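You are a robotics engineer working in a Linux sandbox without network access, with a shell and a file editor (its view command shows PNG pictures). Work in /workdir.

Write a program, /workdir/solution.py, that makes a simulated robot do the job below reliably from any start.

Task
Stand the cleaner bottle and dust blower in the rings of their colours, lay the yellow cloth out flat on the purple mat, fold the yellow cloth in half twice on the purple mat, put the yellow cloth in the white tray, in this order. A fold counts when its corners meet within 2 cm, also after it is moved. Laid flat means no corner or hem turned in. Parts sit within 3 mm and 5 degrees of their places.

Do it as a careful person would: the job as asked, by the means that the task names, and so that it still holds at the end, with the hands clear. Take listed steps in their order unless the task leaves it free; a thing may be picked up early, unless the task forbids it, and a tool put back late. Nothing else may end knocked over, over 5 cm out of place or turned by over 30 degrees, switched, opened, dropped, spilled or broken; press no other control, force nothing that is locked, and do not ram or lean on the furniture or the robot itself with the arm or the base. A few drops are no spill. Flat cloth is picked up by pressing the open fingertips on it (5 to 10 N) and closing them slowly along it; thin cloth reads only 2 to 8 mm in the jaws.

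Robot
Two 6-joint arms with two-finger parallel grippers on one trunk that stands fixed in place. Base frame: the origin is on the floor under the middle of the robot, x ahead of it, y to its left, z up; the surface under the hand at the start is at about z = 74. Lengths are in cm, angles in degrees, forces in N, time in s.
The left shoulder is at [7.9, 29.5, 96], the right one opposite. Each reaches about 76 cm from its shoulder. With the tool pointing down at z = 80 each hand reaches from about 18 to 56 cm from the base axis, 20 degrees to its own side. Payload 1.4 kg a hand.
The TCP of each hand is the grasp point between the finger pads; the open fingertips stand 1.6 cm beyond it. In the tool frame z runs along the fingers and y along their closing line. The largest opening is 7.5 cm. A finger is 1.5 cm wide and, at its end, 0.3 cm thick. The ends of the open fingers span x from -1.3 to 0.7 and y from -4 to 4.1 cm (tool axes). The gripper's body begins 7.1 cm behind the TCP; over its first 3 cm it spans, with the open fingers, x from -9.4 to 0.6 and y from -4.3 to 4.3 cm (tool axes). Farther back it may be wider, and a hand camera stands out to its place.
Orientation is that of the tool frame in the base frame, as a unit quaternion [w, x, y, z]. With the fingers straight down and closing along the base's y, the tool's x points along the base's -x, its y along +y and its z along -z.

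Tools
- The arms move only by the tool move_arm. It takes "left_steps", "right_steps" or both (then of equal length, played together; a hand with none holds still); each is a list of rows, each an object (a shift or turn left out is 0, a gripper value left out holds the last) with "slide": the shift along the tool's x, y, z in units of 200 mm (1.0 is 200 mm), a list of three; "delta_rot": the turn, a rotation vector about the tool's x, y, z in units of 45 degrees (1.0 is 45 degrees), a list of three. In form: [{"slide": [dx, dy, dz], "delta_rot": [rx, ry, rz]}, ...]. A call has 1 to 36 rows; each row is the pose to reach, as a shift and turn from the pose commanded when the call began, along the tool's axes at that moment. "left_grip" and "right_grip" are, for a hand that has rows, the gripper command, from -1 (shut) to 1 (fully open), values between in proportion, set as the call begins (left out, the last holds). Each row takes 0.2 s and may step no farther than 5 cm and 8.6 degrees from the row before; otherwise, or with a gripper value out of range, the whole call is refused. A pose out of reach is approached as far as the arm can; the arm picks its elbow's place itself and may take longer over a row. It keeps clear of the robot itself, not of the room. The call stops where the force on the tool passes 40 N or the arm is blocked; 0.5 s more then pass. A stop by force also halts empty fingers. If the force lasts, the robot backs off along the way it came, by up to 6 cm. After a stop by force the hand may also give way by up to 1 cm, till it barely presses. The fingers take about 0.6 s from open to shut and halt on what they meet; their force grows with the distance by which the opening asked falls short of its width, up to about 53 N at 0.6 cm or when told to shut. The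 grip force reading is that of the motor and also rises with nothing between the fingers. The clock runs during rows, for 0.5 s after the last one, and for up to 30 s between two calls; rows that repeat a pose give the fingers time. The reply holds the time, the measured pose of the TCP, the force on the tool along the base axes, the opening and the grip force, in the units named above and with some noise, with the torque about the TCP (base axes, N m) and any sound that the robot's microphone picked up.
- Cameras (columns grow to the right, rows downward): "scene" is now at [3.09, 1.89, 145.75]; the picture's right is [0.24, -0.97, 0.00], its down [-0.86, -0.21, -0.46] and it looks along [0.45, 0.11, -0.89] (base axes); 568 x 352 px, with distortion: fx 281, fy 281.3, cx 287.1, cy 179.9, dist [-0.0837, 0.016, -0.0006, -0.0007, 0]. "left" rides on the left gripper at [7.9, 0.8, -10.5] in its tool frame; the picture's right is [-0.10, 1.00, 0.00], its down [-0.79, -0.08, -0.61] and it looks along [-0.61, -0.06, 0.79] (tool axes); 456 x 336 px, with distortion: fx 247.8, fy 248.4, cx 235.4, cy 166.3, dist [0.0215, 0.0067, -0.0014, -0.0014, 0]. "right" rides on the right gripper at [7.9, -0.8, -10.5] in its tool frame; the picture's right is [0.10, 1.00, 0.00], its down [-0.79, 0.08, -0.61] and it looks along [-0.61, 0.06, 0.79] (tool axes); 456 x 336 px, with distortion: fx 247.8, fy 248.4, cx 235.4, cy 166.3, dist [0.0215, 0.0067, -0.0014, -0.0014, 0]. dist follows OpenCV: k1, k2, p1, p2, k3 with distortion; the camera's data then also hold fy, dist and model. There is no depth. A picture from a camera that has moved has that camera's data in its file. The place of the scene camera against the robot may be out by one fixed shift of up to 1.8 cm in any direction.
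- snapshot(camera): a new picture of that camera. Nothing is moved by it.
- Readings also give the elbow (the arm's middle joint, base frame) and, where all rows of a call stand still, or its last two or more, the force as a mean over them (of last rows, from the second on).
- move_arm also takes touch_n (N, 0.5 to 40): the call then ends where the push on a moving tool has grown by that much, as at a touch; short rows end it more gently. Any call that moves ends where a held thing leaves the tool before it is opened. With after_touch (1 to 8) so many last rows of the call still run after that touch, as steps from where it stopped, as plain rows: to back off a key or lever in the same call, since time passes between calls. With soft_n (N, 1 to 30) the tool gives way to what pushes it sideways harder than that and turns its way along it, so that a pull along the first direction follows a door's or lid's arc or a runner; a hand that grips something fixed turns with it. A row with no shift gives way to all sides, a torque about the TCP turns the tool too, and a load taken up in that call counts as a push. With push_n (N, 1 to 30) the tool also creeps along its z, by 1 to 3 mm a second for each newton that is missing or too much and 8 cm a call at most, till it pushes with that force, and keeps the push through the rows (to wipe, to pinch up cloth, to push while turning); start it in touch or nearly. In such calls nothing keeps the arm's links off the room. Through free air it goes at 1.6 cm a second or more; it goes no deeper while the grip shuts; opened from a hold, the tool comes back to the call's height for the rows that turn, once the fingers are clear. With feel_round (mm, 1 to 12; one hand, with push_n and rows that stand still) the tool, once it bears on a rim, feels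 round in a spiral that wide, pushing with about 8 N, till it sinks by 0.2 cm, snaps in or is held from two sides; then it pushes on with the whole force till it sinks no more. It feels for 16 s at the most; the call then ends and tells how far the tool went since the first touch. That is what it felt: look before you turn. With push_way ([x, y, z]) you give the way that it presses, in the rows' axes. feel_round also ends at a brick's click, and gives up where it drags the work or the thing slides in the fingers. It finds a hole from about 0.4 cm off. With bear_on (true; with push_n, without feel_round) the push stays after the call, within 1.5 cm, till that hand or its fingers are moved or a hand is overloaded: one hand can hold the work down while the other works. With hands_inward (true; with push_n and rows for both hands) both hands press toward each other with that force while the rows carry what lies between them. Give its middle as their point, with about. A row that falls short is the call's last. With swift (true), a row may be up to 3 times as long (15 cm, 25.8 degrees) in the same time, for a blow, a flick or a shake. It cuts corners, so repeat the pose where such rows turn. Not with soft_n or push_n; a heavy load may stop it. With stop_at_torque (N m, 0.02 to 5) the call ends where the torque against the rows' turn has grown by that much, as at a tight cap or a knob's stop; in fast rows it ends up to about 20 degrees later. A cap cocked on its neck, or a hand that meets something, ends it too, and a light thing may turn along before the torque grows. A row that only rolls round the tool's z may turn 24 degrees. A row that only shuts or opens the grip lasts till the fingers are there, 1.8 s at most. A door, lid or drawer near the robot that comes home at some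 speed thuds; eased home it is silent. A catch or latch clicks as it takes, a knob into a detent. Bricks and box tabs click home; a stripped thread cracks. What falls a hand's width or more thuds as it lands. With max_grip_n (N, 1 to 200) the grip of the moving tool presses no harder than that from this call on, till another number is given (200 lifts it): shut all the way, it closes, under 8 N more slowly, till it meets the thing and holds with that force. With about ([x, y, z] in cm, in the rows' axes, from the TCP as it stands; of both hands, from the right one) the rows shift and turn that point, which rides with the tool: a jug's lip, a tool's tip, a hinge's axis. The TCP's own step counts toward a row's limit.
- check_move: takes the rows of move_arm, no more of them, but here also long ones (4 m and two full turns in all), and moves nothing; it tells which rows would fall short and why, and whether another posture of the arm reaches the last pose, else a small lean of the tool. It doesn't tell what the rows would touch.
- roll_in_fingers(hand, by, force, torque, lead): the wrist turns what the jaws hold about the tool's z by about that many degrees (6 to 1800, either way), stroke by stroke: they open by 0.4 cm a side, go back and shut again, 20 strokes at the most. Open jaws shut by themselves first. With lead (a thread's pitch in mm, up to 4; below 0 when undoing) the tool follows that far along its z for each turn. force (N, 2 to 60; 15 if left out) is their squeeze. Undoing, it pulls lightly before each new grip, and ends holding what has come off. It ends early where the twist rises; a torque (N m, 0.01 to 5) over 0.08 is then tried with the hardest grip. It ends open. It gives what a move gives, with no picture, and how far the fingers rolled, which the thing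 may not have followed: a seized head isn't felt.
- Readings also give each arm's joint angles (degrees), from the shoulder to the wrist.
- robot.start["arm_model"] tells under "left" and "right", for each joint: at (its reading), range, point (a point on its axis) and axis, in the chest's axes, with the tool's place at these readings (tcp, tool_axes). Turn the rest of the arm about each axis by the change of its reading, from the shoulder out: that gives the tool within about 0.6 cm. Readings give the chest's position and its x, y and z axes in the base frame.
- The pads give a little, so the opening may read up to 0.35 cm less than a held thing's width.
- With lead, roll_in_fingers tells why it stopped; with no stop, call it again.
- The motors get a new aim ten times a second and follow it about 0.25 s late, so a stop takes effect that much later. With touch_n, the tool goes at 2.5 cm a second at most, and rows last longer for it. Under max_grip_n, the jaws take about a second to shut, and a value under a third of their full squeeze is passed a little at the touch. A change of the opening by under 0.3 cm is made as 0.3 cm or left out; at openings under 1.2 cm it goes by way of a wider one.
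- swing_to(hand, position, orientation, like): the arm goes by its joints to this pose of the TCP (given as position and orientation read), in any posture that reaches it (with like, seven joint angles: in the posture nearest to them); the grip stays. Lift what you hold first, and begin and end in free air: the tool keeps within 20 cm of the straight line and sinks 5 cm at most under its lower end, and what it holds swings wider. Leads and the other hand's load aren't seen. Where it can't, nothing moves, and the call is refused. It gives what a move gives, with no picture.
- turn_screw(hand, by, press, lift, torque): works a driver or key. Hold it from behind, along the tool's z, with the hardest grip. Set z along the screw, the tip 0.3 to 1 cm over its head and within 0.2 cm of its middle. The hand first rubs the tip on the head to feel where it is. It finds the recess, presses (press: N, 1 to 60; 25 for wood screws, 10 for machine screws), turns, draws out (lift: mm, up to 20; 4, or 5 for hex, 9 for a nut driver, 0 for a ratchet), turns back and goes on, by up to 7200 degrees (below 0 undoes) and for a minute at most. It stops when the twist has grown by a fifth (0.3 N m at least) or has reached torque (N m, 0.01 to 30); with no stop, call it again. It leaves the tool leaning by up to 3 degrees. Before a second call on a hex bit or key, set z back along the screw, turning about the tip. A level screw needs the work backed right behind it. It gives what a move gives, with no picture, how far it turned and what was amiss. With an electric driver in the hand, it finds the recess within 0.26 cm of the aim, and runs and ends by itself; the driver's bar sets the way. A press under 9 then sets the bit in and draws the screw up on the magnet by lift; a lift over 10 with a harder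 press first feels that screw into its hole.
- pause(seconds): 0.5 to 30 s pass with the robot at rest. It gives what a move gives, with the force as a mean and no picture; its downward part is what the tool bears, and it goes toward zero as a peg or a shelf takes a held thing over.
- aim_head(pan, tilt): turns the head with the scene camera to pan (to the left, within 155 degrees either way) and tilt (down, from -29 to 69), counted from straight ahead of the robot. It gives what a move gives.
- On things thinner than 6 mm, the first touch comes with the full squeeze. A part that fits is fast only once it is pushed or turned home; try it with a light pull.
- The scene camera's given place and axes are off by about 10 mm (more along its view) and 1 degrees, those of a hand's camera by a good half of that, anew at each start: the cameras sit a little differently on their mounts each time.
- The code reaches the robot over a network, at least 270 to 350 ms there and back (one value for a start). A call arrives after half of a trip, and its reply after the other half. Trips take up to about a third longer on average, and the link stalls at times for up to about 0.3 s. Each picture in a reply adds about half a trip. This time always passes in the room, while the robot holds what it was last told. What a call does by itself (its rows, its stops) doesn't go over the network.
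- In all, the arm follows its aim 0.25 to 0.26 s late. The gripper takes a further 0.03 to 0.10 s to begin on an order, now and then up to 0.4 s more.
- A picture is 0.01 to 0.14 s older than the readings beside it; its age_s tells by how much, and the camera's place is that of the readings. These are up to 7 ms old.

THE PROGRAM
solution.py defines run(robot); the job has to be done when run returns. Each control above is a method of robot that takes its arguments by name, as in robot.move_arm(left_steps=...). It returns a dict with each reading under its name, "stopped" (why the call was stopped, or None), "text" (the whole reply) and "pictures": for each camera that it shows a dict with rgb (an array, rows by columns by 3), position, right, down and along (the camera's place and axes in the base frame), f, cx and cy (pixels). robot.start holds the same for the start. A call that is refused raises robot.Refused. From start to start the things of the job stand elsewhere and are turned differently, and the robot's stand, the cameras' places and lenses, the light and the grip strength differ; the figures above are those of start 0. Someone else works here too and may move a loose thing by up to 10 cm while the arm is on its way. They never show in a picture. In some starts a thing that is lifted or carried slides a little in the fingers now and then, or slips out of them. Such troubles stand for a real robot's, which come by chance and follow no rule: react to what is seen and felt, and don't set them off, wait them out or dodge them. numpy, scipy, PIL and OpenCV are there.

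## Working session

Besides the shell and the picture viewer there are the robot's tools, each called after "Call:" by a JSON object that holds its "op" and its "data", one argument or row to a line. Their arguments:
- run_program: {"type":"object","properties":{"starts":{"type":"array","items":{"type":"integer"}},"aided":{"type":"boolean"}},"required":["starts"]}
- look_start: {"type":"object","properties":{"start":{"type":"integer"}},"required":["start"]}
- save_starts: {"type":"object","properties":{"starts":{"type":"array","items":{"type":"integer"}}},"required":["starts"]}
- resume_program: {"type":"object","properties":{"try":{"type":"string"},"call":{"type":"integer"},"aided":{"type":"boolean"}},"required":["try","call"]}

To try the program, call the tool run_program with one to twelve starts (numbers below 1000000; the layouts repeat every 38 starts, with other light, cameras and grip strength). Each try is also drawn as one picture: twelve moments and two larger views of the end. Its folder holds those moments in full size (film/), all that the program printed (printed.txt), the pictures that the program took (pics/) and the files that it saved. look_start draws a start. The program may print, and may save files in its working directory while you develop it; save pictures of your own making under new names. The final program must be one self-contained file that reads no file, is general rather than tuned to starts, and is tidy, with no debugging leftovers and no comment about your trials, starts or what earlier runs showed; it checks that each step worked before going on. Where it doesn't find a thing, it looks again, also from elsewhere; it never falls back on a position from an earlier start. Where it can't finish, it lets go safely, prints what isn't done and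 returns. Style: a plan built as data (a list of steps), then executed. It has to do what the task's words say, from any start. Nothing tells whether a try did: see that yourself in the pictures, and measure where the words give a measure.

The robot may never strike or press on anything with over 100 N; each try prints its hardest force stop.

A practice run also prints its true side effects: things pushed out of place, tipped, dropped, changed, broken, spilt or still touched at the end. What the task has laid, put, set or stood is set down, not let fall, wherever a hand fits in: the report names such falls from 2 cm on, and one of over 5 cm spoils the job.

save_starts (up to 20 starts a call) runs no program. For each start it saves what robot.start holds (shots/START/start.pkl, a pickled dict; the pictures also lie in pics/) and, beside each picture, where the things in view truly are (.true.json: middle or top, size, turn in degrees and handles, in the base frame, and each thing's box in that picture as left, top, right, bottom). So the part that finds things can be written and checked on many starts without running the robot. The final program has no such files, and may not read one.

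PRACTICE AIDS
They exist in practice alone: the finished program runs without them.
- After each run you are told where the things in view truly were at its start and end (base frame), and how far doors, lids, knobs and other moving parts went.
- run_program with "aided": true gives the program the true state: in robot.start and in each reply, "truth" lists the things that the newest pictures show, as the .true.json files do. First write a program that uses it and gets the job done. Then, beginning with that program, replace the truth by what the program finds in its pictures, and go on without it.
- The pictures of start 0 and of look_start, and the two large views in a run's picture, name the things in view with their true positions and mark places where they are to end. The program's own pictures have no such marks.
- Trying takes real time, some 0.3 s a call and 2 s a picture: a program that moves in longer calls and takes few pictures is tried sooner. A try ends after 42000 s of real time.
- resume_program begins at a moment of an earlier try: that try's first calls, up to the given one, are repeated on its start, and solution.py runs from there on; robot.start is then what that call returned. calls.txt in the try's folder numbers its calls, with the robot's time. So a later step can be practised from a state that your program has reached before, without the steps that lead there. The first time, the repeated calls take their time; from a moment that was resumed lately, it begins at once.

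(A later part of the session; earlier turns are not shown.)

```bash
cd /workdir && cat dev/x.py dev/hooks.py
```

```text
after(Draper, 'pinch', lambda s, r, hand, p, axes, *a, **k: dbg('pinched', hand, p, 'yaw %.0f lean %.0f' % (bearing(axes[:2, 1]) - 90, math.degrees(math.acos(-axes[2, 2]))), 'gap', s.arms[hand].gap, LOG[-1][2][hand + '_finger_force']))
after(Draper, 'press', lambda s, r, hand, p, *a, **k: dbg('pressed', hand, 'h %.2f' % s.height(hand), 'off', (s.arms[hand].pose[0] + TIP * s.arms[hand].pose[1][:, 2])[:2] - p[:2], s.arms[hand].force))
def resumed(robot, state):
    w = load_state(robot, state); WORK.extend([w, 1])
    for a in w.arms.values(): a.told = a.read; a.adrift = True
    d = Spreader(w); d.lay_out_bench()
    for h, a in w.arms.items():
        if a.gap < 1: d.held[h] = 4
    w.rig.move({h: a.goal for h, a in w.arms.items()})
    return w, d
def run_number(): return int(os.getcwd().split('/')[-1].split('_')[0])
def report(d, tag):
    w = d.worker; w.park(); TAG[0] = tag; sheet = Sheet(w.overview(), w.survey); dbg(tag, flat_text(d, sheet)); return sheet
def close_corner(d, h, tip, inward):
    s = d.sheet(h); return s.points[s.extreme(-inward, tip)]
def slide(d, spots, shift, force=5, opening=2.0, lean=None, step=1.0):
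    w = d.worker; way = bearing(shift)
    for h, p in spots.items():
        axes = facing(d.arms[h].bearing_to(p), 8 if lean is None else lean)
        w.travel(h, d.touching(p, axes, 5), opening=opening); d.press(h, p, axes, force)
    t0 = {h: w.tips(h)[0] for h in spots}
    w.rig.move({h: shifted(d.arms[h].goal, at(shift, 0)) for h in spots}, step=step, hold=1, **d.pressing(h, force))
    dbg('slid', {h: (w.tips(h)[0] - t0[h], d.arms[h].force) for h in spots})
    w.sweep({h: [shifted(w.tips(h), z * UP) for z in (1.5, 9)] for h in spots})
def corner_c(d, h, c, n, inward, depth, inset, opening, lean=5):
    "n: from the held hem into the cloth; inward: along the held hem"
    w = d.worker
    for k in range(3):
        axes = facing(bearing(inward), lean)
        w.travel(h, d.touching(c + depth * n + inset * inward, axes, 7), opening=opening, hold=1)
        c2 = close_corner(d, h, c, unit(n + inward)); dbg('close', c2 - c); c = c2
        try:
            d.pinch(h, c + depth * n + inset * inward, axes); peek('held', h); return inset
        except Setback:
            dbg('empty', opening); peek('empty', h); d.held.pop(h); w.rig.grip([h], 4); opening += .8; depth += .4; inset += .3
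    raise Setback('no pinch')
def approach(d, h, p, axes, opening, back=13):
    pos, _ = d.touching(p, axes, 0)
    if not d.worker.travel(h, (pos - back * axes[:, 2], axes), opening=opening, hold=1): raise Setback('approach')
def lean_for(d, h, p, yaw, prefer):
    o = [(min(d.worker.margin(h, [d.touching(p, facing(yaw, l), z) for z in (0, 6)]), 2) - .02 * abs(l - prefer), l) for l in range(-24, 46, 3)]
    return max(o)[1]
def hem_middle(d, h, a, b, height=.2):
    s = Sheet(d.survey.look(h), d.survey, height); u = unit(b - a); n = left_of(u)
    a2, b2 = s.points[s.extreme(unit(-u - n), a)], s.points[s.extreme(unit(u - n), b)]
    m = (a2 + b2) / 2; near = s.sure & (np.abs((s.points - m) @ u) < 2) & (np.abs((s.points - m) @ n) < 4)
    dbg('hem', h, a, b, 'close', a2 - a, b2 - b, 'len %.1f' % length(a2 - b2))
    return m + n * np.median((s.points[near] - m) @ n)
class Pair:
    def __init__(s, d, taut=.4):
        s.d = d; s.t = {h: d.worker.tips(h) for h in HANDS}; s.mid = np.mean([t[0][:2] for t in s.t.values()], 0)
        s.line = unit(s.t['left'][0][:2] - s.t['right'][0][:2]); s.span = d.apart() + taut
    def go(s, stations, **k):
        ways = {h: [(at(xy + sg * (s.span + ds) / 2 * heading(bearing(s.line) + rot), s.d.worker.table + z), turn([0, 0, rot]) @ turn(at(s.line * tilt, 0)) @ s.t[h][1]) for xy, z, rot, tilt, ds in stations] for h, sg in SIGN.items()}
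        s.d.carry(ways, **k)
def pinch_both(d, pts, axes, force):
    w = d.worker
    for h in pts: d.held[h] = d.arms[h].gap
    for z, st in ((2.2, 2), (.6, .8)): w.rig.move({h: d.touching(pts[h], axes[h], z) for h in pts}, step=st, exact=True)
    for _ in range(4):
        b = {h: d.height(h) for h in pts}
        w.rig.move({h: d.arms[h].goal for h in pts}, hold=3, **d.pressing('left', force))
        if all(b[h] - d.height(h) < .3 for h in pts): break
    dbg('pressed both', [(round(d.height(h), 2), w.tips(h)[0][:2] - pts[h], d.arms[h].force) for h in pts]); C0 = corners_now(d)
    w.rig.move({h: d.arms[h].goal for h in pts}, hold=7, opening=0, **d.pressing('left', force))
    dbg('closed', [d.arms[h].gap for h in pts], 'moved', ' '.join('(%.1f %.1f)' % tuple(v[:2]) for v in corners_now(d) - C0))
    d.carry({h: [(at(w.tips(h)[0], w.table + 1.5), axes[h])] for h in pts}, step=1)
def fold(d, hems, leans, inset, opening, sense, rot, end, force=6, tilt=25, height=.2, drag=24, lag=0, twist=0):
    "sense: +1 lays away from the robot, -1 toward it"
    w = d.worker; axes = {}; pts = {}
    for h, (a, b) in hems.items():
        n = left_of(unit(b - a)); p = (a + b) / 2 + inset[h] * n; axes[h] = facing(bearing(n) + twist * SIGN[h], leans[h])
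        approach(d, h, p, axes[h], opening, 14); pts[h] = hem_middle(d, h, a, b, height) + inset[h] * n
        dbg('slack', h, d.arms[h].slack(d.touching(p, axes[h], 0)))
    pinch_both(d, pts, axes, force); peek('held', 'left'); peek('held', 'right')
    pr = Pair(d); way = heading(bearing(pr.line) + rot - 90 * sense); t = tilt * sense
    start = end - drag * way
    pr.go([(pr.mid, 10, 0, 0, 0), ((pr.mid + start) / 2, 20, rot / 4, 0, 0), (start, 20, rot, 0, 0)], hold=3); peek('hang')
    pr.go([(start + way, 16, rot, t * .5, 0), (start + 14 * way, 4, rot, t, 0), (end - way, 1.8, rot, t, 0), (end, 1.0, rot, t, -.4)], step=2); peek('laid')
    w.rig.grip(HANDS, 2.2); d.held.clear()
    w.sweep({h: [shifted(w.tips(h), v) for v in (at(1.5 * way, .7), at(3 * way, 9))] for h in HANDS})
    return way
def smooth_release(d, way, far=6, force=5):
    w = d.worker; line = unit(w.tips('left')[0][:2] - w.tips('right')[0][:2])
    w.sweep({h: [(at(w.tips(h)[0], w.table + .3), w.tips(h)[1])] for h in HANDS}, step=.6, exact=True)
    w.rig.move({h: d.arms[h].goal for h in HANDS}, hold=3, **d.pressing('left', force))
    w.rig.move({h: shifted(d.arms[h].goal, at(far * way + .5 * SIGN[h] * line, 0)) for h in HANDS}, step=.8, hold=1, opening=max(d.held.values()), **d.pressing('left', force)); d.held.clear()
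    w.sweep({h: [shifted(w.tips(h), z * UP) for z in (1.5, 9)] for h in HANDS})
def corner_gaps(robot):
    C = np.array(truth(robot, 'cloth')['own_corners']); return [round(float(length(C[i] - C[j])), 1) for i in range(4) for j in range(i)]
def single(d, h, p, axes, opening, way, end, hang=20, drag=26, tilt=30, start=None):
    w = d.worker
    d.pinch(h, p, axes); peek('held', h)
    start = end - drag * way if start is None else start
    def tp(xy, z, t=0): return at(xy, w.table + z), turn(at(-left_of(way) * t, 0)) @ axes
    d.carry({h: [tp(p, 10), tp((p + start) / 2, hang), tp(start, hang)]}, hold=3); peek('hang'); peek('hang', 'right')
    d.carry({h: [tp(start + way, hang - 4, tilt / 2), tp(start + 15 * way, 4, tilt), tp(end - way, 2, tilt), tp(end, 1.2, tilt)]}, step=2); peek('laid', 'right')
    w.rig.grip([h], 3); d.held.clear()
    w.sweep({h: [shifted(w.tips(h), v) for v in (at(1.5 * way, .7), at(3 * way, 9))]})
def watch_from(d, p, yaw, dist=30, lean=25, h='right'):
    axes = facing(yaw, lean); ray = axes @ np.array([-.4, 0, .92])
    cam = at(p, d.worker.table + 6) - dist * ray
    d.worker.travel(h, d.worker.reaching(h, (cam - axes @ np.array([7.9, 0, -12.1]), axes)), opening=7.5)
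def closeup(d, tag, h='left'):
    sheet = Sheet(d.worker.overview(), d.survey); c = sheet.points.mean(0)
    yaw = d.arms[h].bearing_to(c); approach(d, h, c, facing(yaw, 15), 7.5, 11); peek(tag, h)
def corners_now(d):
    peek('c'); return np.array(truth(d.rig.robot, 'cloth')['own_corners'])
def probe(d, h, p, axes, opening, force, reopen=True, tag=''):
    w = d.worker; arm = d.arms[h]
    w.travel(h, d.touching(p, axes, 4), opening=opening, hold=1); C0 = corners_now(d)
    d.press(h, p, axes, force)
    w.rig.move({h: arm.goal}, hold=7, opening=0, **d.pressing(h, force)); g1 = arm.gap; C1 = corners_now(d)
    w.sweep({h: [shifted(w.tips(h), 2 * UP)]}, step=1); peek('probe', h)
    dbg('PROBE', tag, p, 'open', opening, 'force', force, 'gap', g1, arm.gap, LOG[-2][2][h + '_finger_force'], 'moved', ' '.join('(%.1f %.1f)' % tuple(v[:2]) for v in C1 - C0))
    if reopen:
        d.press(h, p, axes, force); w.rig.move({h: arm.goal}, hold=7, opening=opening, **d.pressing(h, force))
        w.sweep({h: [shifted(w.tips(h), z * UP) for z in (1.5, 5)]})
        dbg('   net', ' '.join('(%.1f %.1f)' % tuple(v[:2]) for v in corners_now(d) - C0))
def rel(d, h, C, n):
    "corners as (along n, along left of n, height) from the fingertips"
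    t = d.arms[h].pose[0] + TIP * d.arms[h].pose[1][:, 2]; C = own(C)
    return ' '.join('(%.1f %.1f %.1f)' % ((c[:2] - t[:2]) @ n, (c[:2] - t[:2]) @ left_of(n), c[2]) if length(c[:2] - t[:2]) < 12 else '-' for c in C)
def edge(d, h, e, n, yaw, opening, out, force, lean=10, tilt=0, lift=5, restore=True, tag='edge'):
    w = d.worker; arm = d.arms[h]; p = np.array(e) + (opening / 2 - out) * n
    axes = turn(at(left_of(n) * tilt, 0)) @ facing(yaw, lean)
    w.travel(h, d.touching(p, axes, 4), opening=opening, hold=1)
    d.press(h, p, axes, force); peek(tag + '0', h); C0 = corners_now(d); dbg(tag, 'open', opening, 'out', out, 'force', force, 'tilt', tilt, 'before', rel(d, h, C0, n))
    w.rig.move({h: arm.goal}, hold=7, opening=0, **d.pressing(h, force)); peek(tag + '1', h); dbg('   closed', arm.gap, rel(d, h, corners_now(d), n))
    w.sweep({h: [shifted(w.tips(h), lift * UP)]}, step=1); peek(tag + '2', h); dbg('   lifted', arm.gap, rel(d, h, corners_now(d), n))
    if restore:
        d.press(h, p, axes, force); w.rig.move({h: arm.goal}, hold=7, opening=opening, **d.pressing(h, force))
        w.sweep({h: [shifted(w.tips(h), z * UP) for z in (1.5, 5)]}); peek(tag + '3', h)
        dbg('   net', ' '.join('(%.1f %.1f)' % tuple(v[:2]) for v in corners_now(d) - C0))
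def gaps_text(robot):
    C = own(truth(robot, 'cloth')['own_corners']); return 'max %.1f  ' % max(length(a - b) for a in C for b in C) + ' '.join('(%.1f %.1f %.1f)' % tuple(c) for c in C - at(C.mean(0), 0))
def fold2_mid(d, opening=4.2, out=.7, force=6, lean=30, tilt=8, lay=1, roll=20):
    w = d.worker; sheet = report(d, 'before'); P = sheet.points[sheet.four(w.survey.mat_yaw)]; C = own(corners_now(d))[:, :2]
    u = unit(P[2] + P[3] - P[0] - P[1]); n = -left_of(u)
    def snap(m, nn):
        near = (np.abs((sheet.points - m) @ u) < 1.5) & (np.abs((sheet.points - m) @ nn) < 4); return m + nn * np.median((sheet.points[near] - m) @ nn)
    E = {'right': (snap((P[0] + P[3]) / 2, n), n), 'left': (snap(C.mean(0), -n), -n)}; dbg('edges', E, P)
    axes = {h: facing(bearing(-SIGN[h] * u), lean) for h in HANDS}; pts = {h: e + (opening / 2 - out) * nn for h, (e, nn) in E.items()}
    w.travel('right', d.touching(pts['right'], axes['right'], 4), opening=opening, hold=1); d.pinch('right', pts['right'], axes['right']); peek('held', 'right')
    w.sweep({'right': [(w.tips('right')[0] + at(1.5 * n, 0), turn(at(-u * tilt, 0)) @ axes['right'])]})
    w.travel('left', d.touching(pts['left'], axes['left'], 4), opening=opening, hold=1); peek('hover', 'left')
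    s = d.sheet('left'); e = E['left'][0]; near = s.sure & (np.abs((s.points - e) @ u) < 1.5) & (np.abs((s.points - e) @ n) < 4)
    if near.sum() > 2: sh = np.median((s.points[near] - e) @ n); dbg('edge shift', sh); pts['left'] = pts['left'] + sh * n
    d.pinch('left', pts['left'], axes['left']); peek('held', 'left')
    span = length(E['left'][0] - E['right'][0]) - 2 * (opening - out) + 1.5; dbg('apart', d.apart(), 'span', span)
    mid = (w.tips('left')[0] + w.tips('right')[0])[:2] / 2; line = unit((w.tips('left')[0] - w.tips('right')[0])[:2]); way = left_of(line) * lay
    def go(st, **k): d.carry({h: [(at(mid + s * way + SIGN[h] * line * (span + ds) / 2, w.table + z), turn(at(left_of(way) * r, 0)) @ turn(at(left_of(line) * SIGN[h] * 12, 0)) @ axes[h]) for s, z, ds, r in st] for h in HANDS}, **k)
    go([(0, 5, 0, 0), (-2, 14, 0, 0), (-9, 20, 0, 0)], hold=3); peek('hang'); peek('hang', 'left'); peek('hang', 'right'); dbg([a.force for a in d.arms.values()])
    go([(-8, 16, 0, 0), (5, 4, 0, 0), (12, 2.2, 0, 0), (13, 1.4, 0, 0)], step=2); peek('laid', 'left'); peek('laid', 'right'); peek('laid'); dbg('GAPS', gaps_text(d.rig.robot))
    w.rig.grip(HANDS, 2.5); d.held.clear()
    w.sweep({h: [shifted(w.tips(h), v) for v in (at(1.5 * way, 1), at(2 * way, 9))] for h in HANDS}); peek('freed', 'left'); peek('freed', 'right')
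    report(d, 'fold2'); dbg('GAPS', gaps_text(d.rig.robot)); closeup(d, 'packet')
def grab(d, h, c, n, side, opening, out, inset, axes, force=6):
    "edge pinch near corner c; n: from the pinched edge into the cloth; side: along this edge, away from the corner"
    w = d.worker
    w.travel(h, d.touching(c + (opening / 2 - out) * n + inset * side, axes, 6), opening=opening, hold=1)
    try:
        s = d.sheet(h); c2 = s.points[s.extreme(-unit(n + side), c)]
        near = s.sure & (np.abs((s.points - c2) @ side - inset) < 1) & (np.abs((s.points - c2) @ n) < 3)
        if near.sum() > 2: c2 = c2 + n * np.median((s.points[near] - c2) @ n)
        dbg('close', h, c2 - c); c = c2
    except Setback: dbg('no close look')
    d.pinch(h, c + (opening / 2 - out) * n + inset * side, axes); peek('held', h); dbg('   held', rel(d, h, corners_now(d), n))
def drape(d, axes, hem, fwd, line, span, L, reach, tilt=0, lateral=0):
    "hem: where the free hem is to lie; fwd: from there to the spine; line: from the right hand to the left"
    w = d.worker
    def go(st, **k): d.carry({h: [(at(xy + SIGN[h] * line * (span + ds) / 2, w.table + z), turn(at(left_of(line) * SIGN[h] * tilt, 0)) @ axes[h]) for xy, z, ds in st] for h in HANDS}, **k)
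    mid = (w.tips('left')[0] + w.tips('right')[0])[:2] / 2
    go([(mid + 3 * fwd, 12, -.3), (hem, 28, 0), (hem - 5 * fwd, L + 3.5, 0)], hold=4); peek('hang'); peek('hang', 'left')
    go([(hem - 2 * fwd, L - 1, 0), (hem + 23 * fwd, 15, 0)], hold=1); peek('half'); peek('half', 'left'); peek('half', 'right')
    C = own(truth(w.rig.robot, 'cloth')['own_corners']); low = C[C[:, 2] < 5][:, :2]
    T = {h: low[(low - low.mean(0)) @ line * SIGN[h] > 0].mean(0) for h in HANDS}; dbg('targets', T)
    m = (T['left'] + T['right']) / 2; line = unit(T['left'] - T['right']); fwd = left_of(line) * np.sign(left_of(line) @ fwd)
    go([(m + 17 * fwd, 16, 0), (m + (reach + 2) * fwd, 3.5, 0), (m + reach * fwd, 1.6, 0)], step=1.8, hold=1); peek('laid', 'left'); peek('laid', 'right'); peek('laid')
    return fwd, line
def free(d, shifts, opening, height=.8, force=None):
    w = d.worker
    w.sweep({h: [(at(w.tips(h)[0], w.table + height), w.tips(h)[1])] for h in HANDS}, step=.5, exact=True, hold=1)
    opts = d.pressing('left', force) if force else {}
    if force: w.rig.move({h: d.arms[h].goal for h in HANDS}, hold=3, **opts)
< truncated lines 186-257 >
...orce) for h in pts]); C0 = corners_now(d); peek('pressed', 'left'); peek('pressed', 'right')
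    line = at(unit(pts['left'] - pts['right']), 0)
    w.rig.move({h: shifted(d.arms[h].goal, -SIGN[h] * give * line) for h in pts}, step=max(give / 6, .1), hold=7 if not give else 2, opening=0, **both_pressing(d, force))
    dbg('closed', [d.arms[h].gap for h in pts], 'moved', ' '.join('(%.1f %.1f)' % tuple(v[:2]) for v in corners_now(d) - C0))
    d.carry({h: [(at(w.tips(h)[0], w.table + 1.5), axes[h])] for h in pts}, step=1); peek('held', 'left'); peek('held', 'right')
def pair_go(d, stations, **k):
    "station: middle, line (right to left), span, height, axes"
    d.carry({h: [(at(m + SIGN[h] * line * span / 2, d.worker.table + z), axes[h]) for m, line, span, z, axes in stations] for h in HANDS}, **k)
def pair_now(d):
    l, r = (d.worker.tips(h)[0][:2] for h in HANDS); return (l + r) / 2, unit(l - r), length(l - r)
def land(d, m, line, span, reach, axes0, axes1, z=1.1, opening=3, sweep=6, spread=0, apex=12.5):
    w = d.worker; mid, line0, _ = pair_now(d); way = left_of(line) * np.sign(left_of(line) @ (m - mid)); end = m - reach * way
    blend = lambda s: {h: between((0, axes0[h]), (0, axes1[h]), s)[1] for h in HANDS}
    pair_go(d, [(end - 14.5 * way, line, span, apex, blend(.6))], step=2); peek('apex'); peek('apex', 'left')
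    pair_go(d, [(end - 2 * way, line, span, z + 2.1, axes1), (end, line, span, z, axes1)], step=1.6, hold=1); peek('laid', 'left'); peek('laid', 'right'); dbg('heights', [round(d.height(h), 2) for h in HANDS]); peek('laid')
    w.rig.grip(HANDS, opening); d.held.clear(); peek('open', 'left'); peek('open', 'right'); peek('open')
    w.sweep({h: [shifted(w.tips(h), at(v * way + SIGN[h] * spread * line, zz)) for v, zz in ((sweep, 0), (sweep + 1, 7))] for h in HANDS}, step=1.2); peek('freed', 'left'); peek('freed', 'right')
def fold_a(d, lift=14, opening=4, out=.5, inset=1.6, reach=3.0):
    w = d.worker; sheet = report(d, 'before'); P = sheet.points[sheet.four(w.survey.mat_yaw)]; u = unit(P[3] - P[0]); n = -left_of(u)
    axes = {h: facing(bearing(-SIGN[h] * u), 8) for h in HANDS}; C = own(corners_now(d))[:, :2]; dbg('vision', [P[i] - C[length(C - P[i]).argmin()] for i in range(4)])
    pts = {h: c + (opening / 2 - out) * n - SIGN[h] * inset * u for h, c in (('left', P[3]), ('right', P[0]))}
    for h in HANDS: w.travel(h, d.touching(pts[h], axes[h], 4), opening=opening)
    pinch_two(d, pts, axes); mid, line, span = pair_now(d); span += .2
    axes = {h: facing(bearing(-SIGN[h] * u), 20) for h in HANDS}
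    pair_go(d, [(mid, line, span, lift, axes)], step=2); peek('pull'); peek('pull', 'left'); peek('pull', 'right')
    C = own(corners_now(d))[:, :2]; far = C[(C - mid) @ n > 12]; far = far[np.argsort(far @ u)]
    land(d, far.mean(0), unit(far[1] - far[0]), span, reach, axes, axes)
def fold_b(d, twist=45, lift=10, opening=4, out=.5, reach=2.2, give=0, spread=1.5, z=1.4, sweep=5, back=0):
    w = d.worker; sheet = report(d, 'before'); P = sheet.points[sheet.four(w.survey.mat_yaw)]; u = unit(P[2] + P[3] - P[0] - P[1]); n = -left_of(u)
    yaws = {h: bearing(n) - SIGN[h] * twist for h in HANDS}; inward = {h: heading(yaws[h] - 90) for h in HANDS}
    C = own(corners_now(d))[:, :2]; L = C[(C - C.mean(0)) @ u > 0]; dbg('corners', P, L)
    tip = {'left': (L @ n).mean() * n + (L @ u).max() * u, 'right': (P[3] @ n) * n + (P[3] @ u + .3) * u - .3 * n}
    pts = {h: tip[h] + (opening / 2 - out) * inward[h] - SIGN[h] * n * 1.6 * (1 - twist / 45) for h in HANDS}
    axes = postures(d, pts, yaws, 0, {'left': 15, 'right': 35})
    for h in HANDS[::-1]: w.travel(h, d.touching(pts[h], axes[h], 4), opening=opening)
    peek('hover', 'left'); peek('hover', 'right')
    pinch_two(d, pts, axes, give=give); mid, line, span = pair_now(d); dbg('span', span, rel(d, 'left', corners_now(d), -u))
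    pair_go(d, [(mid + back * u, line, span, lift, axes)], step=2); peek('pull'); peek('pull', 'left'); peek('pull', 'right')
    s = d.sheet(); C = own(corners_now(d))[:, :2]; far = C[(C - mid) @ u < -12].mean(0)
    line = heading(bearing(line)); m = far - line * ((tip['left'] - tip['right']) @ line) / 2
    end = postures(d, {h: m + reach * u + SIGN[h] * line * span / 2 for h in HANDS}, yaws, z, {'left': 15, 'right': 35}, (-30, -20, -10, 0, 10), line)
    land(d, m, line, span, reach, axes, end, z=z, sweep=sweep, spread=spread)
def heights_text(d): return str([round(float(d.height(h)), 2) for h in HANDS])
def pressing_for(d, hands, force): return {'push_n': force, 'push_way': unit(np.mean([d.arms[h].told[1].T @ -UP for h in hands], 0)).tolist()}
def settle(d, hands, force):
    for _ in range(4):
        b = {h: d.height(h) for h in hands}
        d.rig.move({h: d.arms[h].goal for h in hands}, hold=3, **pressing_for(d, hands, force))
        if all(b[h] - d.height(h) < .25 for h in hands): break
def rise(d, hands, z=7): d.worker.sweep({h: [shifted(d.worker.tips(h), v * UP) for v in (1.5, z)] for h in hands})
def pat_sweep(d, spots, way, stack=.5, force=3, opening=3):
    "the back finger is brought over each spot and pressed down"
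    w = d.worker; w.rig.grip(list(spots), opening); d.held.clear()
    w.sweep({h: [(at(p + (opening / 2 - 1) * way, w.table + stack + .6), w.tips(h)[1]), (at(p + opening / 2 * way, w.table + stack + .3), w.tips(h)[1])] for h, p in spots.items()}, step=.8, exact=True)
    for h in spots: peek('swept', h)
    settle(d, list(spots), force); dbg('pat', heights_text(d))
    for h in spots: peek('pat', h)
    rise(d, list(spots))
    for h in spots: peek('freed', h)
def anchored_spread(d, spots, way, back=5.2, tilt=4, force=3, wide=6.2, axes=None):
    "spots: the hem's place"
    w = d.worker; hands = list(spots)
    axes = {h: turn(at(-left_of(way) * tilt, 0)) @ (axes or {})[h] if axes else turn(at(-left_of(way) * tilt, 0)) @ w.tips(h)[1] for h in hands}
    w.sweep({h: [(at(p - back * way, w.table + 4.5), axes[h])] for h, p in spots.items()}, opening=1.2, hold=1)
    w.sweep({h: [(at(p - back * way, w.table + 1.2), axes[h])] for h, p in spots.items()}, step=1, exact=True)
    settle(d, hands, force); dbg('anchor', heights_text(d))
    for h in hands: peek('anchor', h)
    for gap in np.linspace(1.2, wide, 5)[1:]:
        w.rig.move({h: shifted(d.arms[h].goal, at(way * (wide - 1.2) / 8, 0)) for h in hands}, opening=gap, **pressing_for(d, hands, force))
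    dbg('spread', heights_text(d), [((w.tips(h)[0][:2] - spots[h]) @ way).round(2) for h in hands])
    for h in hands: peek('spread', h)
    rise(d, hands)
    for h in hands: peek('freed', h)
def fold_mu(d, h='left', from_open=.5, opening=4, out=.6, reach=3., lift=11, z=1.8):
    w = d.worker; sheet = report(d, 'before'); P = sheet.points[sheet.four(w.survey.mat_yaw)]; u = unit(P[2] + P[3] - P[0] - P[1]); n = -left_of(u)
    C = own(corners_now(d))[:, :2]; L = C[(C - C.mean(0)) @ u > 0]; off = from_open * 17
    p = L.mean(0) - off * n - (opening / 2 - out) * u; axes = facing(bearing(n), 25)
    w.travel(h, d.touching(p, axes, 4), opening=opening); d.press(h, p, axes); peek('pressed', h)
    w.rig.move({h: d.arms[h].goal}, hold=7, opening=0, **d.pressing(h)); d.held[h] = opening
    dbg('closed', d.arms[h].gap, 'moved', ' '.join('(%.1f %.1f)' % tuple(v[:2]) for v in own(corners_now(d))[:, :2] - C))
    w.travel('right', (at([40, -33], w.table + 9), facing(85, 48)), opening=7.5)
    d.carry({h: [(at(p, w.table + 1.5), axes), (at(p, w.table + lift), axes)]}); peek('pull', h); peek('pull', 'right')
    C = own(corners_now(d))[:, :2]; far = C[(C - p) @ u < -12].mean(0); end = far - off * n + reach * u; axes = facing(bearing(n), 38)
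    d.carry({h: [(at(end + 14.5 * u, w.table + 13), axes)]}, step=2); peek('apex', h); peek('apex', 'right')
    d.carry({h: [(at(end + 2 * u, w.table + z + 2.1), axes), (at(end, w.table + z), axes)]}, step=1.6, hold=1); peek('laid', h); peek('laid', 'right'); peek('laid')
    pat_sweep(d, {h: end - (reach - .7) * u}, -u, stack=1.0); peek('freed', 'right')
def corner_text(d):
    corners_now(d); return gaps_text(d.rig.robot)
def to_tray(d, opening=5, out=.8, share=.5, anchored=False, hang=21, roll=0):
    w = d.worker; h = 'left'; sheet = report(d, 'before'); P = sheet.points[sheet.four(w.survey.mat_yaw)]; dbg('packet', P, gaps_text(d.rig.robot))
    n = unit(P[2] - P[3]); u = left_of(n); p = P[3] + share * (P[2] - P[3]) - (opening / 2 - out) * u; axes = facing(bearing(n), 10)
    w.travel('right', (at([38, -26], w.table + 9), facing(80, 48)), opening=7.5)
    w.travel(h, d.touching(p, axes, 5), opening=opening); d.press(h, p, axes); peek('pressed', h)
    if anchored:
        gaps = np.linspace(opening, 1.6, 4)
        for gap in gaps[1:]: w.rig.move({h: shifted(d.arms[h].goal, at(-u * (gaps[0] - gaps[1]) / 2, 0))}, opening=gap, **d.pressing(h))
    w.rig.move({h: d.arms[h].goal}, hold=7, opening=0, **d.pressing(h)); d.held[h] = opening
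    dbg('closed', d.arms[h].gap, corner_text(d)); peek('closed', h); peek('closed', 'right')
    d.carry({h: [(at(p, w.table + 2), axes), (at(p - 3 * u, w.table + 12), axes), (at(p - 3 * u, w.table + hang), axes)]}, step=1.8, hold=2); dbg('hang', corner_text(d)); peek('hang', h); peek('hang', 'right')
    T = lambda y, z, r=0: (w.in_tray((CLOTH_SPOT[0], y), z), turn([0, 0, w.tray[1]]) @ turn([-r, 0, 0]) @ facing(0, 10))
    d.carry({h: [T(-9, hang + 1)]}, step=2.2, hold=3); peek('over', h)
    d.carry({h: [T(-7.5, 15, roll / 2), T(2, 6, roll), T(7, 2.6, roll), T(7.5, 1.8, roll)]}, step=1.5, hold=1); dbg('laid', corner_text(d)); peek('laid', h)
    w.rig.grip([h], 3.5); d.held.clear(); peek('open', h); rise(d, [h], 10); peek('freed', h)
    w.park(); dbg('GAPS', corner_text(d))
    c = w.in_tray(CLOTH_SPOT)[:2]; approach(d, h, c, facing(d.arms[h].bearing_to(c), 15), 7.5, 13); peek('packet', h)


import pickle, time, sys, os
TAGS = []; TAG = [None]; WORK = []
LOG = []
OUT = open('dbg.txt', 'w')
np.set_printoptions(suppress=True, linewidth=220, precision=2)
def dbg(*a): print('[%d]' % len(LOG), *a, file=OUT, flush=True)
_call = Rig.call
def _logged(self, name, **kw):
    t0 = time.time()
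    r = _call(self, name, **kw)
    LOG.append((name, {k: (v if not k.endswith('_steps') else len(v)) for k, v in kw.items()}, {k: v for k, v in r.items() if k != 'text'}, time.time() - t0))
    if name == 'snapshot':
        f = sys._getframe(1); names = []
        while f and len(names) < 1:
            if f.f_code.co_name not in ('look', 'sheet', 'overview', 'g', 'call', '<lambda>'): names.append(f.f_code.co_name)
            f = f.f_back
        TAGS.append((TAG[0] or names[0], len(LOG))); TAG[0] = None
        c = next((t for t in r.get('truth', []) if 'cloth' in t['name']), None)
        if c and kw['camera'] == 'scene' and WORK and WORK[0].tray and WORK[1:]: dbg('  <%s>' % TAGS[-1][0], cloth_text(c))
    for k, v in r.items():
        if 'out of reach' in k: dbg('   REACH', k[:10], v[:120])
    if r.get('stopped') and not (kw.get('touch_n') and 'as much as was asked' in r['stopped']): dbg('   STOPPED', r['stopped'][:150])
    return r
Rig.call = _logged
def truth(robot, key, top=False):
    for r in [l[2] for l in LOG[::-1]] + [robot.start]:
        for t in r.get('truth', []):
            if key in t['name'] and ('top' in t) == top: return t
def dump(robot, extra=None):
    pickle.dump(dict(start=robot.start, log=LOG, extra=extra), open('log.pkl', 'wb'))
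def short(v):
    if isinstance(v, Shape): return v.name
    if isinstance(v, View): return '<%s>' % getattr(v, 'name', '')
    if isinstance(v, np.ndarray):
        if v.shape == (3, 3): return 'R(z=%s)' % v[:, 2].round(2)
        return str(v.round(2)) if v.size < 13 else '<%s>' % (v.shape,)
    if isinstance(v, (tuple, list)): return '(' + ', '.join(short(x) for x in v[:6]) + ')'
    if isinstance(v, dict): return '{' + ', '.join(f'{short(k)}: {short(x)}' for k, x in v.items()) + '}'
    if isinstance(v, (float, np.floating)): return '%.2f' % v
    return str(v)[:40]
def trace(cls, *names, args=False):
    for name in names:
        def make(f, name):
            def g(self, *a, **k):
                t0 = time.process_time(); r = f(self, *a, **k)
                dbg(name, short(a) if args else '', '->', short(r), '(%.1fs)' % (time.process_time() - t0) if time.process_time() - t0 > 1 else ''); return r
            return g
        setattr(cls, name, make(getattr(cls, name), name))
def save_state(w, name):
    sv = w.survey
    pickle.dump(dict(state=sv.state, prior=sv.prior, mounts=sv.mounts, tray=w.tray, poses={t.name: p for t, p in w.poses.items()}, told={h: a.told for h, a in w.arms.items()},
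                     start={k: v for k, v in w.rig.robot.start.items() if k in ('arm_model', 'chest position')}, call=len(LOG)), open(name + '.pkl', 'wb'))
    dbg('saved', name)
def load_state(robot, path):
    S = pickle.load(open('/workdir/runs/' + path + '.pkl', 'rb'))
    robot.start.update(S['start'])
    w = Worker(robot); sv = w.survey; sv.state, sv.prior, sv.mounts, w.tray = S['state'], S['prior'], S['mounts'], S['tray']
    for t in RINGS:
        if t.name in S['poses']: w.poses[t] = S['poses'][t.name]
    for h, a in w.arms.items(): a.offsets = sv.state[sv.PARTS[h]][:6]; a.told = S['told'][h]
    return w
def now(): return next((l[2]['t'] for l in LOG[::-1] if 't' in l[2]), 0)
def own(C):
    w = WORK[0]; tm = truth(w.rig.robot, 'mat', True); C = np.array(C, float)
    return at(w.survey.from_mat((C[:, :2] - tm['top'][:2]) @ turn([0, 0, 45 * round(w.survey.mat_yaw / 45)])[:2, :2]), C[:, 2] - 74) if tm else C
def cloth_text(c):
    C = own(c['own_corners'])
    return 't=%.0f open %.2f top %.1f ' % (now(), c['lies_open'], c['top_z'] - 74) + ' '.join('(%.1f %.1f %.1f)' % tuple(p) for p in C) + ' sides ' + str(length(C - np.roll(C, -1, 0)).round(1))
def peek(tag, cam='scene'):
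    TAG[0] = tag; return WORK[0].survey.look(cam)
def after(cls, name, f):
    old = getattr(cls, name)
    def g(self, *a, **k):
        r = old(self, *a, **k); f(self, r, *a, **k); return r
    setattr(cls, name, g)
def before(cls, name, f):
    old = getattr(cls, name)
    def g(self, *a, **k):
        f(self, *a, **k); return old(self, *a, **k)
    setattr(cls, name, g)
def start_number(): return int(os.getcwd().split('start')[-1])
def flat_text(self, sheet):
    f = sheet.four(self.survey.mat_yaw); P = sheet.points[f]
    return 'share %.3f' % sheet.share + ' sides %s diag %s' % (length(P - np.roll(P, -1, 0)).round(1), length(P[:2] - P[2:]).round(1)) + ' ang %s' % [round(sheet.corner(i)[2]) for i in f] + ' dev ' + ' '.join('%.1f/%.1f' % (sheet.side(a, b)[1].min(), sheet.side(a, b)[1].max()) for a, b in zip(f, f[1:] + f[:1]))
def watch_margin(w, ways, **k):
    for h, way in ways.items():
        rows = in_steps([w.tips(h)], zip(way), 4, 20); m = [w.margin(h, [w.reaching(h, r[0])]) for r in rows]
        if min(m) < 0.3: dbg('   margin', h, '%.1f' % min(m), 'at', rows[int(np.argmin(m))][0][0])
before(Worker, 'sweep', watch_margin)
```

```bash
cd /workdir && cat src/70_stand.py
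```

```text
class Stander:
    """Stands the bottle and the blower in their rings."""

    def __init__(self, worker):
        self.worker = worker
        self.rig, self.survey, self.poses = worker.rig, worker.survey, worker.poses

    def on_bench(self, point):
        x, y = self.survey.to_mat(point)
        return abs(x) < MAT[0] / 2 + 1 and abs(y) < 56

    def ring_spot(self, thing):
        return self.worker.in_tray(RING_SPOTS[thing])

    def spot_in(self, view, thing):
        """Looks for a thing all over one picture and notes its pose."""
        RINGS[thing].blot(view, (self.ring_spot(thing), np.eye(3)), 1.0)
        score, pose = thing.find(view, self.worker.table, self.on_bench)
        if score < 0.18:
            return False
        standing = pose[1][2, 2] > 0.5
        self.poses[thing] = thing.fit(view, pose, [1, 1, 0.2, 0.5, 0.5, 0.5] if standing else [1, 1, 0.6, 6, 6, 10])[1]
        return True

    def locate(self, thing):
        """Finds the tray and both things; for the one wanted, with the hands' cameras too if need be."""
        worker = self.worker
        view = worker.overview()
        if not worker.locate_tray(view) and not worker.tray:
            raise Trouble("the tray is not in sight")
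        seen = {each: self.spot_in(view, each) for each in RINGS}
        if seen[thing]:
            return
        for hand, arm in worker.arms.items():
            for reach, twist in ((30, 0), (30, 50), (42, 85), (30, -50), (42, -85)):
                way = arm.bearing_to(self.survey.mat_middle)
                worker.travel(hand, (at(arm.linkage.base + reach * heading(way), worker.table + 22), facing(way + twist, 5)))
                if self.spot_in(self.survey.look(hand), thing):
                    return
            worker.park(hand)
        raise Trouble(f"the {thing.name} is not in sight")

    @staticmethod
    def way_in(grasp):
        """The far and the near pose on the way to a grasp, then the grasp."""
        return [shifted(grasp, grasp[1] @ back) for back in ([3.5, 0, -13], [2, 0, -4], [0, 0, 0])]

    @staticmethod
    def upright(hold, spot, yaw):
        """The tool's pose that stands a held thing on a spot."""
        axis = hold[1][:, 2]
        axes = facing(yaw, math.degrees(math.atan2(-axis[0], -axis[2])))
        axes = turn(np.degrees(np.cross(axes @ axis, UP))) @ axes
        return spot - axes @ hold[0], axes

    def best_setting(self, hand, thing, hold, spot):
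        """Merit and yaw of the best way to stand a held thing on a spot."""
        options = []
        for twist in range(-90, 91, 15):
            yaw = self.worker.arms[hand].bearing_to(spot) + twist
            pose = self.upright(hold, spot, yaw)
            margin = self.worker.margin(hand, self.way_in(pose) + [shifted(pose, 5 * UP)], thing)
            options.append((min(margin, 1.5) - 0.008 * abs(twist), yaw))
        return max(options)

    def grasps(self, hand, thing):
        """Ways to take a thing where it is, the best first: merit, the tool's pose and the hold that it gives."""
        base, frame = self.poses[thing]
        axis = frame[:, 2]
        point = base + axis * GRIP_LEVEL[thing]
        if axis[2] > 0.9:
            way = self.worker.arms[hand].bearing_to(point)
            styles = [(way + twist, lean, 0.008 * abs(twist) + 0.02 * abs(lean - 22))
                      for lean in (14, 22, 32, 44, 56, 64, 72) for twist in range(-90, 91, 15)]
        else:
            styles = [(bearing(axis) + twist, lean, 0) for twist in (0, 180) for lean in (-33, -22, -10, 10, 25, 35, 44)]
        options = []
        for yaw, lean, cost in styles:
            grasp = point, facing(yaw, lean)
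            margin = self.worker.margin(hand, self.way_in(grasp) + [shifted(grasp, 5 * UP)], thing)
            options.append((min(margin, 1.5) - cost, grasp, ((base - point) @ grasp[1], grasp[1].T @ frame)))
        return sorted(options, key=lambda option: -option[0])

    def free_spots(self, thing):
        """Places on the mat where a thing can be put down for a new grasp, those near its ring first."""
        spots = at(self.survey.from_mat(grid(18, 6) - [4, 0]), self.worker.table)
        spots = spots[self.worker.free_space(spots + 3 * UP, thing) > 8]
        return spots[np.argsort(length(spots - self.ring_spot(thing)))][::2]

    def plan(self, thing):
        """Hand, grasp and the spot to stand the thing on: None for its ring, if one grasp allows that."""
        options = {}
        for hand in HANDS:
            for merit, grasp, hold in self.grasps(hand, thing):
                if merit > -1.3:
                    options.setdefault((hand, round(math.atan2(hold[1][0, 2], hold[1][2, 2]), 1)), (merit, grasp, hold))
        standing = self.poses[thing][1][2, 2] > 0.9
        for spot in [None] * int(standing) + list(self.free_spots(thing)):
            plans = []
            for (hand, _), (merit, grasp, hold) in options.items():
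                setting = self.best_setting(hand, thing, hold, self.ring_spot(thing) if spot is None else spot)[0]
                if setting > -0.3:
                    plans.append((merit + setting, hand, grasp, spot))
            if plans:
                return max(plans, key=lambda plan: plan[0])[1:]
        return None

    def lay_anew(self, thing):
        """Lays a fallen thing down where a hand can take it so as to stand it up."""
        merit, grasp, hand = max(((*self.grasps(hand, thing)[0][:2], hand) for hand in HANDS), key=lambda option: option[0])
        if merit < -1.3:
            raise Trouble(f"no hand gets at the {thing.name}")
        hold = self.pick(hand, thing, grasp)
        if hold is None:
            return
        for spot in self.free_spots(thing)[::-1]:
            for twist in (80, -80, 120, -120, 40, -40, 0):
                pose = spot + thing.radius * UP, turn([0, 0, twist]) @ grasp[1]
                if self.worker.margin(hand, self.way_in(pose), load=(thing, hold)) > 1:
                    self.poses[thing] = pose[0] + pose[1] @ hold[0], pose[1] @ hold[1]
                    if self.plan(thing):
                        self.worker.travel(hand, shifted(pose, 4 * UP), (thing, hold), step=2.5)
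                        self.rig.move({hand: shifted(pose, -0.3 * UP)}, step=0.5, touch_n=7)
                        return self.let_go(hand)
        self.rig.move({hand: grasp}, step=0.5, touch_n=7)
        self.let_go(hand)
        raise Trouble(f"the {thing.name} cannot be stood up")

    def pick(self, hand, thing, grasp):
        """Goes to a thing, looking again on the way, and grips it; gives the hold, or None if that failed."""
        worker, arm = self.worker, self.worker.arms[hand]
        if not worker.travel(hand, self.way_in(grasp)[0], opening=JAWS, hold=1):
            return None
        standing = self.poses[thing][1][2, 2] > 0.9
        spread = [1, 1, 0.25, 1, 1, 1] if standing else [1, 1, 0.6, 6, 6, 10]
        for stage in (1, 2, 3):
            view = self.survey.look(hand)
            score, pose = thing.search(view, self.poses[thing], 3 if stage == 1 else 0.9, 0.3)
            share, pose = thing.fit(view, pose, spread)
            point = pose[0] + pose[1][:, 2] * GRIP_LEVEL[thing]
            if score < 0.2 or share < 0.4 or length(point - grasp[0]) > (4, 1.5, 1)[stage - 1]:
                self.rig.move({hand: self.way_in(grasp)[0]})
                return None
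            self.poses[thing] = pose
            twist = 0 if standing else wrap(bearing(pose[1][:, 2]) - bearing(grasp[1][:, 1]) - 90, 180)
            grasp = point, turn([0, 0, twist]) @ grasp[1]
            if not self.rig.move({hand: self.way_in(grasp)[min(stage, 2)]}, step=2, hold=1, exact=stage > 1):
                self.rig.move({hand: self.way_in(grasp)[0]})
                return None
        position, axes = arm.pose
        hold = (pose[0] - position) @ axes * [1, 0, 1], axes.T @ pose[1]
        self.rig.grip([hand], 0, max_grip_n=20)
        self.rig.grip([hand], 0)
        if not (self.holding(hand) and self.rig.move({hand: shifted(arm.goal, 5 * UP)}, step=1.5)):
            self.let_go(hand)
            return None
        return hold

    def holding(self, hand):
        return 2.5 < self.worker.arms[hand].gap < 5.4

    def let_go(self, hand):
        self.rig.grip([hand], JAWS)
        self.rig.move({hand: self.way_in(self.worker.arms[hand].goal)[1::-1]}, step=2, hold=1)

    def see_hold(self, hand, view, thing, hold):
        """The hold as a picture shows it; the thing may have slid or turned between the fingers."""
        position, axes = self.worker.arms[hand].pose
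        guesses = []
        for pitch in range(-40, 41, 8):
            change = axes @ turn([0, pitch, 0])
            pose, slides = (position + change @ hold[0], change @ hold[1]), np.arange(-1, 4.1, 0.5)
            scores = thing.likeness(view, pose, -slides[:, None] * pose[1][:, 2])
            guesses += [(score * (1 if pitch or slide else 1.3) - 0.002 * abs(pitch), shifted(pose, -slide * pose[1][:, 2]))
                        for score, slide in zip(scores, slides)]
        fits = []
        for favour, pose in ((0.1, self.held_pose(hand, hold)), (0, max(guesses, key=lambda guess: guess[0])[1])):
            along = np.c_[np.cross(axes[:, 1], pose[1][:, 2]), axes[:, 1], pose[1][:, 2]]
            share, pose = thing.fit(view, pose, [0.1, 0.15, 0.4, 1.5, 3, 1], along, SQUEEZED[thing])
            fits.append((share + favour, share, pose))
        _, share, pose = max(fits, key=lambda fit: fit[0])
        return ((pose[0] - position) @ axes, axes.T @ pose[1]) if share > 0.25 else hold

    def held_pose(self, hand, hold):
        position, axes = self.worker.arms[hand].pose
        return position + axes @ hold[0], axes @ hold[1]

    def lower(self, hand, hold, spot, yaw):
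        """Lowers the held thing till it bears on something; gives how high its foot is then over the spot."""
        for touch in (5, 7, 8, 9):
            before = self.held_pose(hand, hold)[0][2]
            self.rig.move({hand: self.upright(hold, spot - 0.9 * UP, yaw)}, step=0.4, exact=touch == 5, touch_n=touch)
            height = self.held_pose(hand, hold)[0][2]
            if (touch > 5 and before - height < 0.25) or height < spot[2] + 0.3 or not self.holding(hand):
                break
        return height - spot[2]

    def set_down(self, hand, thing, hold, spot):
        """Stands the held thing on the mat."""
        yaw = self.best_setting(hand, thing, hold, spot)[1]
        lift = max(0, self.worker.table + 14 - self.worker.arms[hand].goal[0][2])
        self.worker.travel(hand, shifted(self.worker.arms[hand].goal, lift * UP), (thing, hold), step=2.5)
        for height in (5, 1.5):
            if self.holding(hand):
                self.worker.travel(hand, self.upright(hold, spot + height * UP, yaw), (thing, hold), step=2.5, hold=1)
                hold = self.see_hold(hand, self.survey.look(hand), thing, hold)
        if self.holding(hand):
            self.lower(hand, hold, spot, yaw)
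        self.let_go(hand)

    def beside_ring(self, hand, thing, hold, yaw):
        """A pose with the held thing next to its ring, from which the camera sees all of the ring."""
        spot, options = self.ring_spot(thing), []
        for dip in (0, 15, 30, 45):
            for back in (2.5, 6, 10, 14):
                for side in (-6, 6):
                    shift = at(side * heading(yaw + 90) - back * heading(yaw), max(RINGS[thing].height, 2.6) + 1.8)
                    position, axes = self.upright(hold, spot + shift, yaw)
                    pose = position, axes @ turn([0, dip, 0])
                    x, _, z = (spot - position) @ pose[1] - HAND_BALLS[2, :3]
                    margin = self.worker.margin(hand, [pose], load=(thing, hold))
                    options.append((min(margin, 1) + min(-x / z - 0.27, 0) * 10 - 0.01 * dip - 0.03 * back, pose))
        return max(options, key=lambda option: option[0])[1]

    def see_ring(self, hand, thing, hold):
        """The hold and the ring's place from one picture; the latter is None if the ring is not there."""
        view = self.survey.look(hand)
        hold = self.see_hold(hand, view, thing, hold)
        ring, held = RINGS[thing], self.held_pose(hand, hold)
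        thing.blot(view, held)
        score, pose = ring.search(view, (self.ring_spot(thing), np.eye(3)), 3, 0.3)
        fits = [ring.fit(view, shifted(pose, shift * view.axes[:, 1] * [1, 1, 0]), [1, 1, 0.25, 0.3, 0.3, 0.3], cover=(thing, held))
                for shift in (0, -0.5, 0.5)]
        share, pose = max(fits, key=lambda fit: fit[0])
        return hold, pose[0] if share > 0.6 and score > 0.4 else None

    def line_up(self, hand, thing, hold, spot, yaw):
        """The ring's place, corrected sideways by a picture with the held thing over it."""
        view, held, along = self.survey.look(hand), self.held_pose(hand, hold), turn([0, 0, yaw])
        share, pose = RINGS[thing].fit(view, (spot, np.eye(3)), [0.03, 0.3, 0.03, 0.1, 0.1, 0.1], along, cover=(thing, held))
        return pose[0] if share > 0.4 else spot

    def insert(self, hand, thing, hold):
        """Carries the held thing to its ring and lowers it in; gives whether it stands there, and the hold."""
        worker, rim = self.worker, RINGS[thing].height
        for nudge in [(0, 0), (0, 0), (0.4, 0), (-0.4, 0), (0, 0.4), (0, -0.4), (0.75, 0), (-0.75, 0)]:
            yaw = self.best_setting(hand, thing, hold, self.ring_spot(thing))[1]
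            worker.travel(hand, self.beside_ring(hand, thing, hold, yaw), (thing, hold), step=2.5, hold=1)
            if not self.holding(hand):
                break
            hold, spot = self.see_ring(hand, thing, hold)
            if spot is None:
                worker.locate_tray(self.survey.look("scene"))
                continue
            merit, yaw = self.best_setting(hand, thing, hold, spot)
            if merit < -0.7:
                break
            self.rig.move({hand: self.upright(hold, spot + (rim + 2.2) * UP, yaw)}, step=1.5, exact=True)
            self.rig.move({hand: self.upright(hold, spot + (rim + 1.4) * UP, yaw)}, step=0.5, hold=1, exact=True)
            spot = self.line_up(hand, thing, hold, spot, yaw) + turn([0, 0, yaw]) @ at(nudge, 0)
            self.rig.move({hand: self.upright(hold, spot + (rim + 0.6) * UP, yaw)}, step=0.5, hold=1, exact=True)
            if self.holding(hand) and self.lower(hand, hold, spot, yaw) < 0.7 and self.holding(hand):
                self.poses[thing] = spot, np.eye(3)
                return True, hold
            if not self.holding(hand):
                break
            clear = spot[2] + rim + 2 - self.held_pose(hand, hold)[0][2]
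            self.rig.move({hand: shifted(worker.arms[hand].goal, max(clear, 1.5) * UP)}, step=1)
        return False, hold

    def stands(self, view, thing, spot, leeway):
        """Whether a picture shows the thing upright on a spot."""
        score, pose = thing.search(view, (spot, np.eye(3)), 2.4, 0.3)
        pose = thing.fit(view, pose, [1, 1, 0.2, 0.5, 0.5, 0.5], cover=(RINGS[thing], (spot, np.eye(3))))[1]
        return score > 0.18 and length(pose[0][:2] - spot[:2]) < leeway

    def stand(self, thing):
        for _ in range(10):
            self.locate(thing)
            plan = self.plan(thing)
            if plan is None:
                self.lay_anew(thing)
                continue
            hand, grasp, spot = plan
            hold = self.pick(hand, thing, grasp)
            if hold is None:
                continue
            seated, hold = self.insert(hand, thing, hold) if spot is None else (False, hold)
            if seated:
                self.let_go(hand)
                spot = self.poses[thing][0]
                if self.stands(self.survey.look(hand), thing, spot, 1.0) or self.stands(self.worker.overview(), thing, spot, 1.0):
                    return
            elif self.holding(hand):
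                spots = self.free_spots(thing) if spot is None else [spot]
                self.set_down(hand, thing, hold, max(spots, key=lambda s: min(self.best_setting(hand, thing, hold, s)[0], 1)))
            else:
                self.let_go(hand)
        raise Trouble(f"the {thing.name} does not stand in its ring")
```

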